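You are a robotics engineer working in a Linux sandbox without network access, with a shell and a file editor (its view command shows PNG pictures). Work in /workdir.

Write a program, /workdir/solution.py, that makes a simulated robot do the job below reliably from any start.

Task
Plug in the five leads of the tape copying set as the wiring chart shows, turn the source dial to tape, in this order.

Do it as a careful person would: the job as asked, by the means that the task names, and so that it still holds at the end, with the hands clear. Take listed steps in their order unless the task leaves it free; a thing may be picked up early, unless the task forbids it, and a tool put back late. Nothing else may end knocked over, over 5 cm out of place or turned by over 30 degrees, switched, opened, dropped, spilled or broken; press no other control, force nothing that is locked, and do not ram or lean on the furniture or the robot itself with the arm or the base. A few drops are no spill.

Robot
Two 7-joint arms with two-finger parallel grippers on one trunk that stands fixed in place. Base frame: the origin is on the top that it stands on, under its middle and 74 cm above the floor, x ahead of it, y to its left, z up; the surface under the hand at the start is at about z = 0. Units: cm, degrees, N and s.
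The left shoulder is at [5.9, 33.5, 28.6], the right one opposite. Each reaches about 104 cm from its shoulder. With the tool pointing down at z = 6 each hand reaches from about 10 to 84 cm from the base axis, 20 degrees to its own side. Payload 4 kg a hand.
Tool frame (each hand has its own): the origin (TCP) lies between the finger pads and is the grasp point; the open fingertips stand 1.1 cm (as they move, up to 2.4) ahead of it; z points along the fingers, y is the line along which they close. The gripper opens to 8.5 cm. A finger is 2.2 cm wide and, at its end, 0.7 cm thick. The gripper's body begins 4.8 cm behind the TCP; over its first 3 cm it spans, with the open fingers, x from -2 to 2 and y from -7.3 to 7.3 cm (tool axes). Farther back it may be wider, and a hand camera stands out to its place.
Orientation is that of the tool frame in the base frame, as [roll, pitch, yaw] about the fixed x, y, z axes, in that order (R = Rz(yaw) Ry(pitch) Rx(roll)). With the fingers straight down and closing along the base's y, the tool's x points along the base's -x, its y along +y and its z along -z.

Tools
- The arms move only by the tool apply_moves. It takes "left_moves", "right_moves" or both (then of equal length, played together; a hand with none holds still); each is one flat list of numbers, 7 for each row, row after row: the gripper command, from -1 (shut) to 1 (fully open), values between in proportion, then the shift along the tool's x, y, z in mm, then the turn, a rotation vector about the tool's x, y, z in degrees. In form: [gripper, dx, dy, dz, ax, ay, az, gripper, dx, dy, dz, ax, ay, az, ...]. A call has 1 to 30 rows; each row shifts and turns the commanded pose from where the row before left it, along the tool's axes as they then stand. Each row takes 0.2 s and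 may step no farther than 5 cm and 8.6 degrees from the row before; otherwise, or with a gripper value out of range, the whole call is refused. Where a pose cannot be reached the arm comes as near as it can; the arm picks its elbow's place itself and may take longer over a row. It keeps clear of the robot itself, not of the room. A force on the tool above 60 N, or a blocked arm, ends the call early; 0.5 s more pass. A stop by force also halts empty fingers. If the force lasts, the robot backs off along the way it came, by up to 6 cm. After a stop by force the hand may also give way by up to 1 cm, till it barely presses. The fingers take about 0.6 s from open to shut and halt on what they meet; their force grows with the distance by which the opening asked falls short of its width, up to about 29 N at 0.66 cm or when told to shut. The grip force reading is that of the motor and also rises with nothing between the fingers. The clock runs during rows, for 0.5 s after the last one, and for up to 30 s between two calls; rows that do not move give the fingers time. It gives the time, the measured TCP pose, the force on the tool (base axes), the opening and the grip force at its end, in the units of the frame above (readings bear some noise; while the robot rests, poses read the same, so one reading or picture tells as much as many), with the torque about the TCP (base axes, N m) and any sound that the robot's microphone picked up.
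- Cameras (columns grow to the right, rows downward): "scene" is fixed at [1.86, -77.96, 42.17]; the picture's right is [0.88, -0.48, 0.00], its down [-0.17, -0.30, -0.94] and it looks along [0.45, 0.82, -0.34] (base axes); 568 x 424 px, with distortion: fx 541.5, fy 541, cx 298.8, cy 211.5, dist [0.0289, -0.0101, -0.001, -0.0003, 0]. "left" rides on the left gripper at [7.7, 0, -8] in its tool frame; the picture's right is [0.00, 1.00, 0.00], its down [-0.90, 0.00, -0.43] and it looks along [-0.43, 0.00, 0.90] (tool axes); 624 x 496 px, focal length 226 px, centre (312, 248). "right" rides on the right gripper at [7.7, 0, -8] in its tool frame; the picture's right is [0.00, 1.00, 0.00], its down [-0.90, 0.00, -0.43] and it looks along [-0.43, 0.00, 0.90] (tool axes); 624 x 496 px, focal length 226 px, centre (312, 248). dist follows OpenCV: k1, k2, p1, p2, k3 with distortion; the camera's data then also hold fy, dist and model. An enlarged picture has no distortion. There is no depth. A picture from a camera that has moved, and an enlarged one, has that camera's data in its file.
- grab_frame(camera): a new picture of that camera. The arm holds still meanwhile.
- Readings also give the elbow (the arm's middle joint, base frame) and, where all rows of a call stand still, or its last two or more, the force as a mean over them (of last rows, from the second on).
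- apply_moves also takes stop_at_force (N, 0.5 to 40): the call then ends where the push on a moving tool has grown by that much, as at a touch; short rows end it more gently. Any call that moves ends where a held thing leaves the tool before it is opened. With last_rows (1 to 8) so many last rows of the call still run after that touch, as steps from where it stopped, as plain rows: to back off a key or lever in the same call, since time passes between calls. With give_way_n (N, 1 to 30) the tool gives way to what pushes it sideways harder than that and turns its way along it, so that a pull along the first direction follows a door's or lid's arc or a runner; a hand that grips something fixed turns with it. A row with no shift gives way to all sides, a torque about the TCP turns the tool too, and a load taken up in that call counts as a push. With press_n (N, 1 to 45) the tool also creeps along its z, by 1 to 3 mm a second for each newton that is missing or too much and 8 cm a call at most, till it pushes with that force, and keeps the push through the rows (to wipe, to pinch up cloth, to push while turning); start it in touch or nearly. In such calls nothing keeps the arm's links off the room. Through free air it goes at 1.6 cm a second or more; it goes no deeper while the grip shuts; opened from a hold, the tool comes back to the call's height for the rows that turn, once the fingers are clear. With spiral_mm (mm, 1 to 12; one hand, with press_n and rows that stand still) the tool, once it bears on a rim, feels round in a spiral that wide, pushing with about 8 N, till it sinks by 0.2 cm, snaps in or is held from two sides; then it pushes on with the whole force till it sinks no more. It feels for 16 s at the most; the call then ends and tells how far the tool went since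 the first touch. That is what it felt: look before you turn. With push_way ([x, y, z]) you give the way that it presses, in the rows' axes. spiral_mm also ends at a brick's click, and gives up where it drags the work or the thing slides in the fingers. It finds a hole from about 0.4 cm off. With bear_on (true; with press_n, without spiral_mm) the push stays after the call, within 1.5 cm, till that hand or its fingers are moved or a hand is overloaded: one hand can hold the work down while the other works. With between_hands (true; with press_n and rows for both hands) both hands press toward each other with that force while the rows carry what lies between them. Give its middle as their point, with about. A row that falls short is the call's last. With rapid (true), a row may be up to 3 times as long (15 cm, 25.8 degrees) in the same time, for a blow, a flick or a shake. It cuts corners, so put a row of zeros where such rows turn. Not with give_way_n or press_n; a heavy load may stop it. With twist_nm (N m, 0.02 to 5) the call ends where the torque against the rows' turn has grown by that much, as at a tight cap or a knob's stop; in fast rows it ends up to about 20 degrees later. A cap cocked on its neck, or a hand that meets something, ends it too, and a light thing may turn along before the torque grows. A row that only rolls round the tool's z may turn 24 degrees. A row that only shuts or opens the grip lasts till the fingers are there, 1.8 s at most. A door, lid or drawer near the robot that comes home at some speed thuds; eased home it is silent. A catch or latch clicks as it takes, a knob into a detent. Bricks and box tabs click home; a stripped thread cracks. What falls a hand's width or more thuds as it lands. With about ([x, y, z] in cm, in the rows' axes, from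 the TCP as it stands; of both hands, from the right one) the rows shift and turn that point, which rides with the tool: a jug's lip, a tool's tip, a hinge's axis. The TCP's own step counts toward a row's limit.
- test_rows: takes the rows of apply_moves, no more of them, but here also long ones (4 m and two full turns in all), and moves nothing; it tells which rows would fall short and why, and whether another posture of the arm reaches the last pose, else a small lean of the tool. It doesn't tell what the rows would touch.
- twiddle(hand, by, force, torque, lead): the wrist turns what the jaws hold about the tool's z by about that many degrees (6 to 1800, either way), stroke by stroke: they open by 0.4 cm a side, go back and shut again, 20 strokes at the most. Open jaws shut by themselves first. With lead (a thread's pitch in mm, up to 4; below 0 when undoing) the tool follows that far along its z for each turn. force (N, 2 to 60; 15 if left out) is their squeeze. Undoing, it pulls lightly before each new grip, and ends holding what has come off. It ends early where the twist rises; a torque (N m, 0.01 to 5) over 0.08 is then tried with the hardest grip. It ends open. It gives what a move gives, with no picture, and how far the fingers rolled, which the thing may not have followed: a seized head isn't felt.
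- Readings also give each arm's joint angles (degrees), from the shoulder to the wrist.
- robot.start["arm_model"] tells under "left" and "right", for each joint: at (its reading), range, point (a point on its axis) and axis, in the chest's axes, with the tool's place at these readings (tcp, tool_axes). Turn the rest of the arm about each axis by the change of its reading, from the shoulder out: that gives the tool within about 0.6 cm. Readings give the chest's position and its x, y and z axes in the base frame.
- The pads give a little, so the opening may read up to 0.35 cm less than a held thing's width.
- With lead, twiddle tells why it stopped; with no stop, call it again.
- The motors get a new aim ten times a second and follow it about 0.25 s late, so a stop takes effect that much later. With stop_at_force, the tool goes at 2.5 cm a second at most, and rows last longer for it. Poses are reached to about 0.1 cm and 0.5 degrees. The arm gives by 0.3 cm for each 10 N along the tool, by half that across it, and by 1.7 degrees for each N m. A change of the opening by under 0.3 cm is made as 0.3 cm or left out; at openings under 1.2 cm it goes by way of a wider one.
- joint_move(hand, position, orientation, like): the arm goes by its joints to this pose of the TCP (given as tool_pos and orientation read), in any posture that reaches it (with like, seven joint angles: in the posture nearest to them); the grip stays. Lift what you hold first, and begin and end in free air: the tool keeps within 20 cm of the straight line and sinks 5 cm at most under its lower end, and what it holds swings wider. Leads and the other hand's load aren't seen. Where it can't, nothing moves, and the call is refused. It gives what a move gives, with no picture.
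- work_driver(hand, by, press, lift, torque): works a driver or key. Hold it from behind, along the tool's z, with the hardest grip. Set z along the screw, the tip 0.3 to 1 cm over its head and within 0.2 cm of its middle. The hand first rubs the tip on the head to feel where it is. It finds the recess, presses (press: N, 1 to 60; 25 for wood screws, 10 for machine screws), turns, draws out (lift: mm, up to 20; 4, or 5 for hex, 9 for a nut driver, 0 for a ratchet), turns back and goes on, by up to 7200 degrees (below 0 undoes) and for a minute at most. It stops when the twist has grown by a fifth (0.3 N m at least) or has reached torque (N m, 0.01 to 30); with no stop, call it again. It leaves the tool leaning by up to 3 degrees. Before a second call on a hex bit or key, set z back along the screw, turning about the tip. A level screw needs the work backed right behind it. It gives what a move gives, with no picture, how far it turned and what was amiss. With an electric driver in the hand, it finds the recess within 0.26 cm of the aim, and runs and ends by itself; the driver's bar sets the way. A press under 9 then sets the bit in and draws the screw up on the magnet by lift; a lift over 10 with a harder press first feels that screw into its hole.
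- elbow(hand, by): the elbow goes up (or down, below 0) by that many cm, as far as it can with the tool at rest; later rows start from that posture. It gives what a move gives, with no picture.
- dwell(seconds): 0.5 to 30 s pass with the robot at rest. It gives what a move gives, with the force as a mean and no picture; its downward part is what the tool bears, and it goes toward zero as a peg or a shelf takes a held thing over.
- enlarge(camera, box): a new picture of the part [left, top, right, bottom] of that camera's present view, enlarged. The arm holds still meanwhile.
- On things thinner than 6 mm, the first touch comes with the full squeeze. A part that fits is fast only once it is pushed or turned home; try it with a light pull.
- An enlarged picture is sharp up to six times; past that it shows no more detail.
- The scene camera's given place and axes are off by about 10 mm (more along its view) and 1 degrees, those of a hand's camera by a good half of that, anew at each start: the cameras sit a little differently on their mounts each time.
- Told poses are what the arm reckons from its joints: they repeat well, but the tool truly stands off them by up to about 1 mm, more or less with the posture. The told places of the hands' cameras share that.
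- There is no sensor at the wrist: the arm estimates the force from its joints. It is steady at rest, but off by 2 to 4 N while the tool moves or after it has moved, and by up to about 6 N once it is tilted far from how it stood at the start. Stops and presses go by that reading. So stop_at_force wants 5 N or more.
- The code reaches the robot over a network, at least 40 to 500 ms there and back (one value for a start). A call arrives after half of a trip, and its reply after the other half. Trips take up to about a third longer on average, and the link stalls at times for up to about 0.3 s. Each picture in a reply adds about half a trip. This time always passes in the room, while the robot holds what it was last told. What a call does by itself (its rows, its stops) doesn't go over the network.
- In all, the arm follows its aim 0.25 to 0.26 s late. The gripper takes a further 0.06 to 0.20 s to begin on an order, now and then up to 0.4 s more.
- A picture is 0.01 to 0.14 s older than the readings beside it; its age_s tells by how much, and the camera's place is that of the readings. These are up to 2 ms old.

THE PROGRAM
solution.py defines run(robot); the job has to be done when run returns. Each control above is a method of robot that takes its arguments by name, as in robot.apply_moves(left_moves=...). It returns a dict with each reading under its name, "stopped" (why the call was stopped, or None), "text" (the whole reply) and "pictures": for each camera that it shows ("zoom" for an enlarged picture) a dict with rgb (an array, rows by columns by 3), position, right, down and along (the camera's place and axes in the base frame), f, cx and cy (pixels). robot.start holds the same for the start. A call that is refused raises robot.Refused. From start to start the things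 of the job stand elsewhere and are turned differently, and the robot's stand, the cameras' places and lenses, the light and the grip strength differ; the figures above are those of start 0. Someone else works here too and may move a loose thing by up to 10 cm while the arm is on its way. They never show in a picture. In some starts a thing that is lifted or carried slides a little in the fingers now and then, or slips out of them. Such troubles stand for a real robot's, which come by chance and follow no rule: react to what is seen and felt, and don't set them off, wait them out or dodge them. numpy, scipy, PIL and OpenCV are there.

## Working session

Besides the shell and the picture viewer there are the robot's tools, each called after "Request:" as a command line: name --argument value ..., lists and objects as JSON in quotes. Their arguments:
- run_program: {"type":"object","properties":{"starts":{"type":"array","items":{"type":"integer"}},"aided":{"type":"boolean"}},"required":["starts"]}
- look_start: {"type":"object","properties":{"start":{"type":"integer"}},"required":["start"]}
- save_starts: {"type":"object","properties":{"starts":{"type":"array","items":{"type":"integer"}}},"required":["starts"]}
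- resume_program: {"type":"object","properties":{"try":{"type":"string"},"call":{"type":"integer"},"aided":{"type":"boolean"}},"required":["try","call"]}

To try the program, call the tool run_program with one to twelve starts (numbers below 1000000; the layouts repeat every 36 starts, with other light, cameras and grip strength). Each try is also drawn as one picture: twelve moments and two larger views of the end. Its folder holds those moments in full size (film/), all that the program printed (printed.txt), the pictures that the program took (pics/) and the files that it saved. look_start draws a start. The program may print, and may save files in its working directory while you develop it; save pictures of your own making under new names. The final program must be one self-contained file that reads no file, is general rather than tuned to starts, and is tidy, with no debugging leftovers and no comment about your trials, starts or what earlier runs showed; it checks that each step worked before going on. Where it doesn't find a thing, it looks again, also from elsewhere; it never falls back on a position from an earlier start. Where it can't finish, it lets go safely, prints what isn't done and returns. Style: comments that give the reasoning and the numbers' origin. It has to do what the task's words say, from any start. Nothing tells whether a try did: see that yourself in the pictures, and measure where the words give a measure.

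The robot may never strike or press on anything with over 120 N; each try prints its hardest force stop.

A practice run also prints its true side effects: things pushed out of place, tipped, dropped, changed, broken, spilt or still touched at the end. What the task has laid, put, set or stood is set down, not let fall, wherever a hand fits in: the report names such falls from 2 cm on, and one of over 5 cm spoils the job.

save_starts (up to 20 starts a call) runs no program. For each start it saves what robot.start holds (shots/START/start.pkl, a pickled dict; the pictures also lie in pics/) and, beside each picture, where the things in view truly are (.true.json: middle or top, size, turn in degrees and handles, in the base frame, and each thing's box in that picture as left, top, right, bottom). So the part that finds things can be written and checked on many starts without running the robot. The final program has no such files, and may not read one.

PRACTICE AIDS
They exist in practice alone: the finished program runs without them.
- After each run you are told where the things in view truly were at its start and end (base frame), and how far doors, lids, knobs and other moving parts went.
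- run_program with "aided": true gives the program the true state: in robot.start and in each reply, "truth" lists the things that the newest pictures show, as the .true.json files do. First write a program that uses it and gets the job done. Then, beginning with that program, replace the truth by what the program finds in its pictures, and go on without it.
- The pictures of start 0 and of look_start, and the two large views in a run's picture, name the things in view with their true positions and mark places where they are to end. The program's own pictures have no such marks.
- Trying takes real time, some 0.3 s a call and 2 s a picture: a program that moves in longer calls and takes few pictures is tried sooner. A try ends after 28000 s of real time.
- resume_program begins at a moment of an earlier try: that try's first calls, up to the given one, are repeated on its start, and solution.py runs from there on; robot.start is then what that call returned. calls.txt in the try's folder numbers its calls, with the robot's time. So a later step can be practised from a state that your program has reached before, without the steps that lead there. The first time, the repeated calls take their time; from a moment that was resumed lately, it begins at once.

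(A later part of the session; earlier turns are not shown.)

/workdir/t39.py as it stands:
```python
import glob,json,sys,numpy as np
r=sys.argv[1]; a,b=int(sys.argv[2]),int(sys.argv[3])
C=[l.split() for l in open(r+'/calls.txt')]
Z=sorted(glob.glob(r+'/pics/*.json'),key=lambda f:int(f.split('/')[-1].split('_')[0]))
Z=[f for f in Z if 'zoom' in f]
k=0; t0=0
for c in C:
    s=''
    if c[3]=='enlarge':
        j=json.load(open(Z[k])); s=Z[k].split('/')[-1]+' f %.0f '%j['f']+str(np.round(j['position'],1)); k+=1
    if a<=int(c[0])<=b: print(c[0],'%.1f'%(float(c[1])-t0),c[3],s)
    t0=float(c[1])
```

View /workdir/v/a.png

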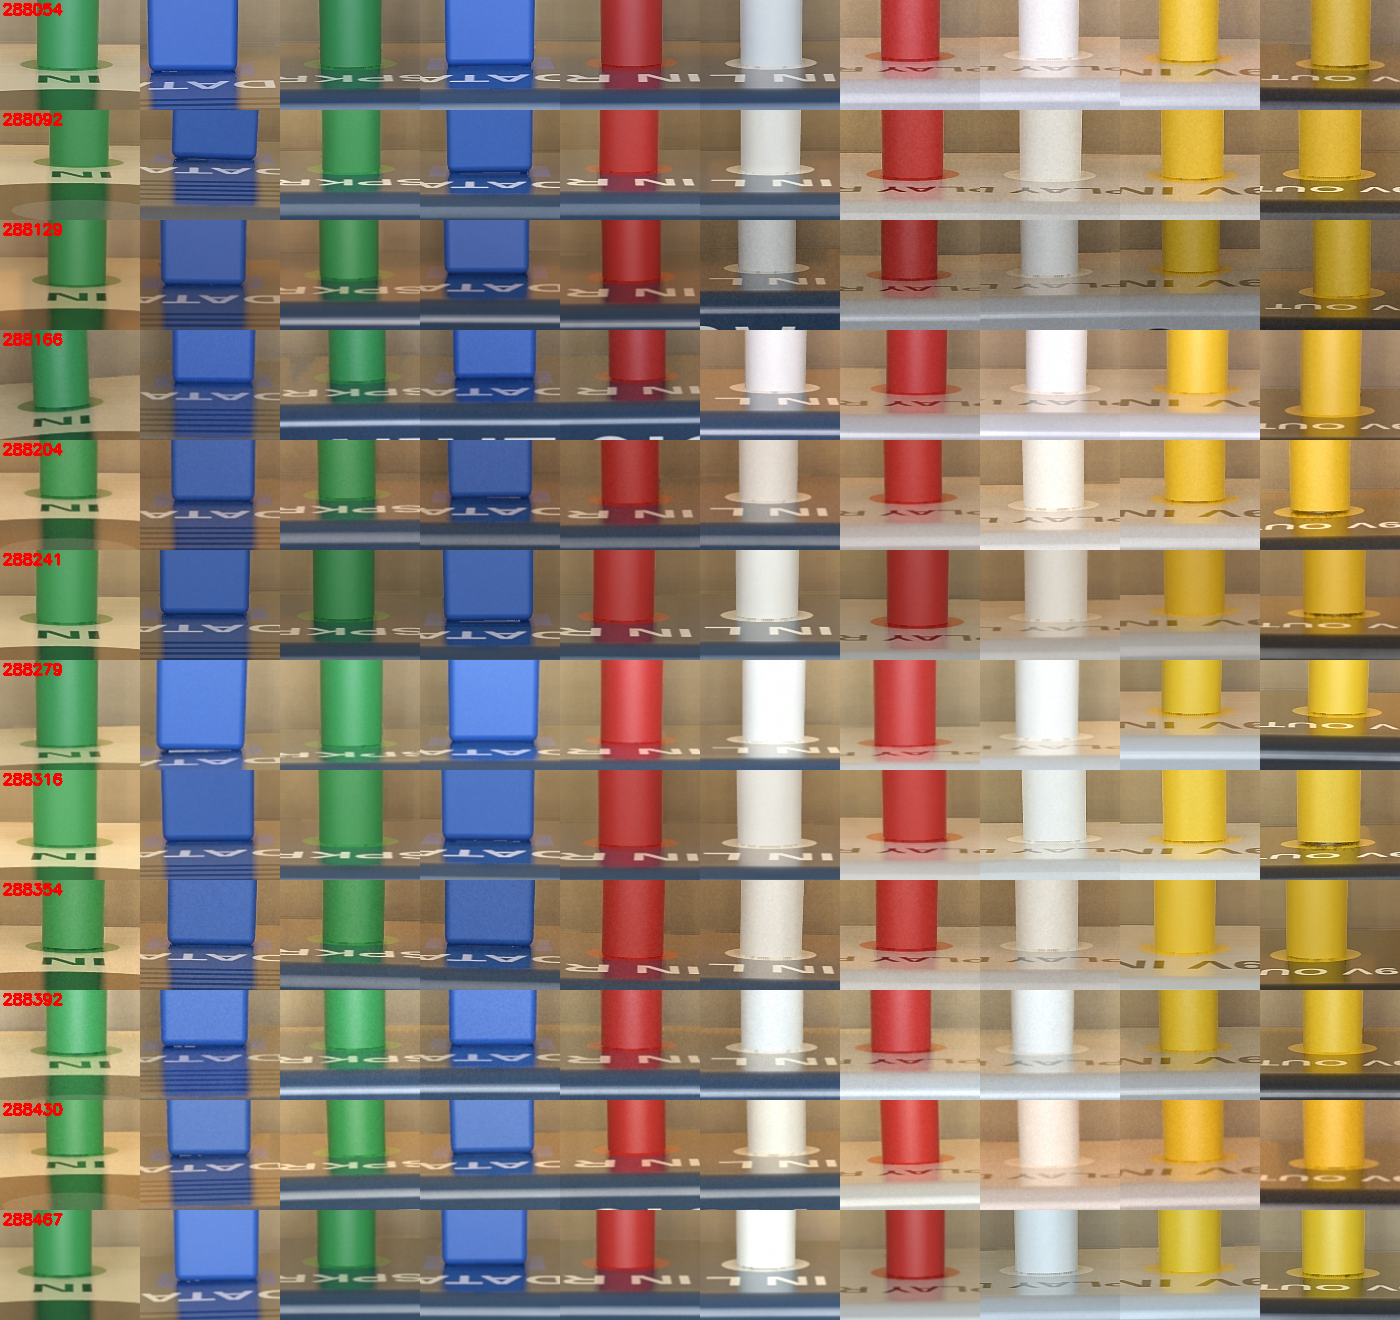

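View /workdir/runs/061_start288392/film.png

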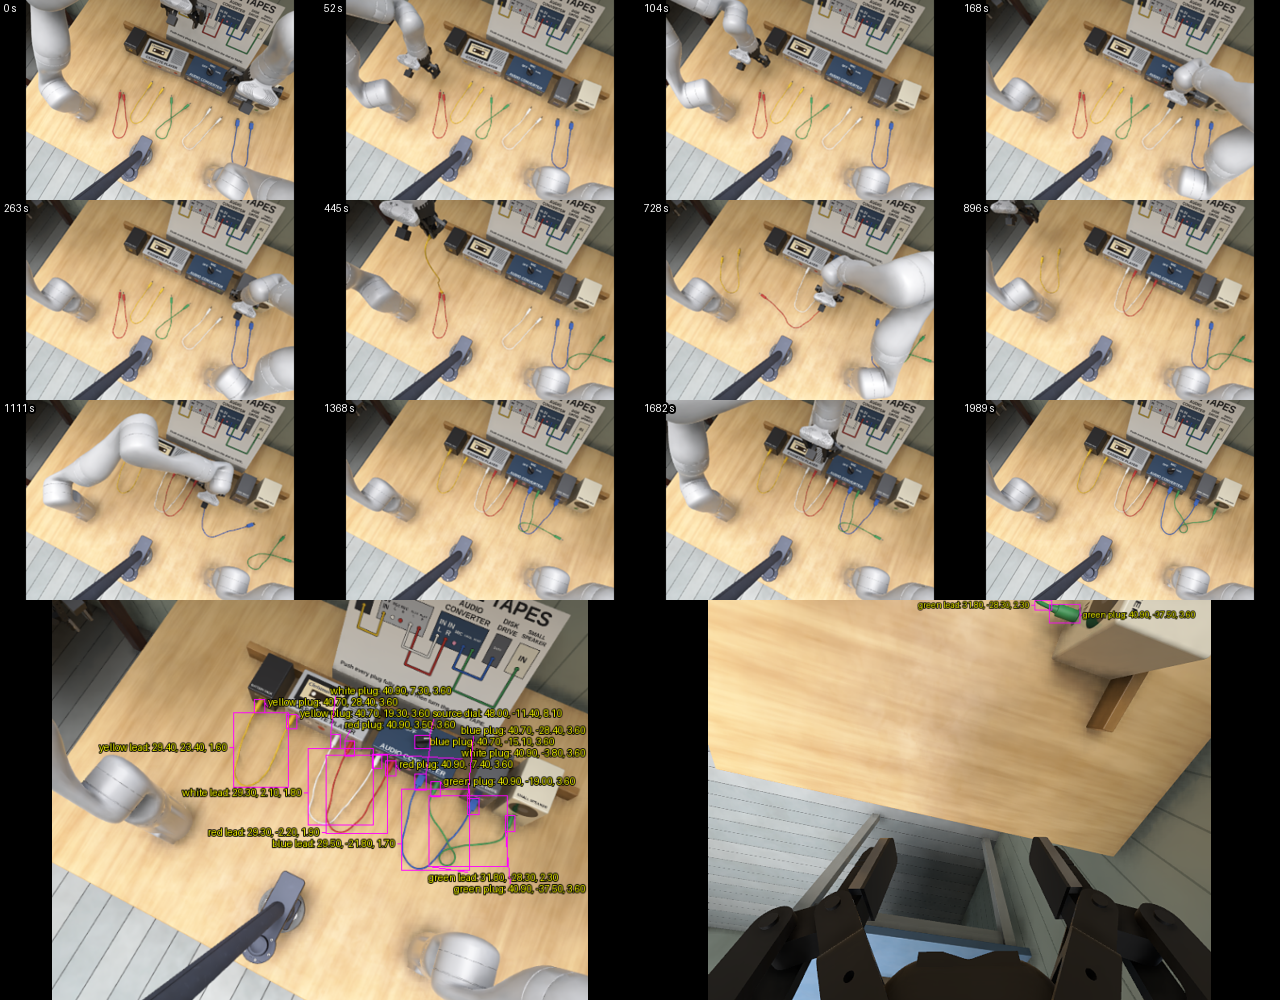

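```bash
cd /workdir && python3 t39.py runs/061_start288392 1 2000 > v/calls.txt; grep -n "_zoom.json f 45[0-9] " v/calls.txt | awk '{print $1,$4}' | tail -16 | tr '\n' ';'; echo; a=$(grep -E " 855_zoom" v/calls.txt | cut -d' ' -f1); b=$(grep -E " 938_zoom" v/calls.txt | cut -d' ' -f1); awk -v a=$a -v b=$b '$1>=a && $1<=b' v/calls.txt | awk '{if ($3=="enlarge") printf "\n%s ", $0; else printf "%s:%s ", substr($3,1,1), $2}'
```

```text
671:671 729_zoom.json;672:672 730_zoom.json;712:712 772_zoom.json;713:713 773_zoom.json;794:794 855_zoom.json;795:795 856_zoom.json;876:876 938_zoom.json;877:877 939_zoom.json;958:958 1021_zoom.json;959:959 1022_zoom.json;1041:1041 1105_zoom.json;1042:1042 1106_zoom.json;1123:1123 1188_zoom.json;1124:1124 1189_zoom.json;1172:1172 1238_zoom.json;1173:1173 1239_zoom.json;

794 0.2 enlarge 855_zoom.json f 453 [ 21.  -37.3  47.1] 
795 0.3 enlarge 856_zoom.json f 453 [ 21.  -37.3  47.1] a:7.2 j:7.0 j:6.0 t:0.2 a:1.2 j:0.9 t:0.3 t:0.2 a:1.1 j:0.9 t:0.3 t:0.2 a:1.1 j:1.0 t:0.2 t:0.2 a:1.1 j:1.0 t:0.2 t:0.2 a:1.1 j:1.0 t:0.2 t:0.2 a:1.1 j:1.1 t:0.2 t:0.2 a:1.2 j:0.9 t:0.2 t:0.2 a:1.2 j:0.9 t:0.3 t:0.2 a:1.1 j:1.0 t:0.2 t:0.2 a:1.1 j:1.0 t:0.2 t:0.2 a:1.1 j:1.0 t:0.2 t:0.2 a:1.1 j:1.0 t:0.2 t:0.2 a:1.1 j:1.0 t:0.2 t:0.3 a:1.0 j:1.0 t:0.3 t:0.2 a:1.1 j:0.9 t:0.2 t:0.3 a:1.1 j:1.0 t:0.2 t:0.2 a:1.1 j:1.0 t:0.2 t:0.2 a:1.1 j:1.0 t:0.2 a:1.1 j:6.1 j:6.0 t:0.2 a:5.6 
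876 0.2 enlarge 938_zoom.json f 453 [ 24.2 -37.3  47.1] 
```

```bash
cd /workdir && cmp solution.py final_g.py && python3 -m py_compile solution.py && grep -nE "open\(|pickle|truth|note\(|imwrite|print\(|^import|^from|[Tt]rial|start [0-9]|debug" solution.py; wc -l solution.py
```

```text
14:import collections
15:import contextlib
16:import dataclasses
17:import itertools
18:from dataclasses import dataclass
20:import cv2
21:import numpy as np
22:from scipy.optimize import least_squares
23:from scipy.spatial.transform import Rotation
1499:        print(f"Giving up: {trouble}.")
1503:    print(f"Not done: {'; '.join(undone)}." if undone else "All five leads are plugged in and the dial is at TAPE.")
1503 solution.py
```

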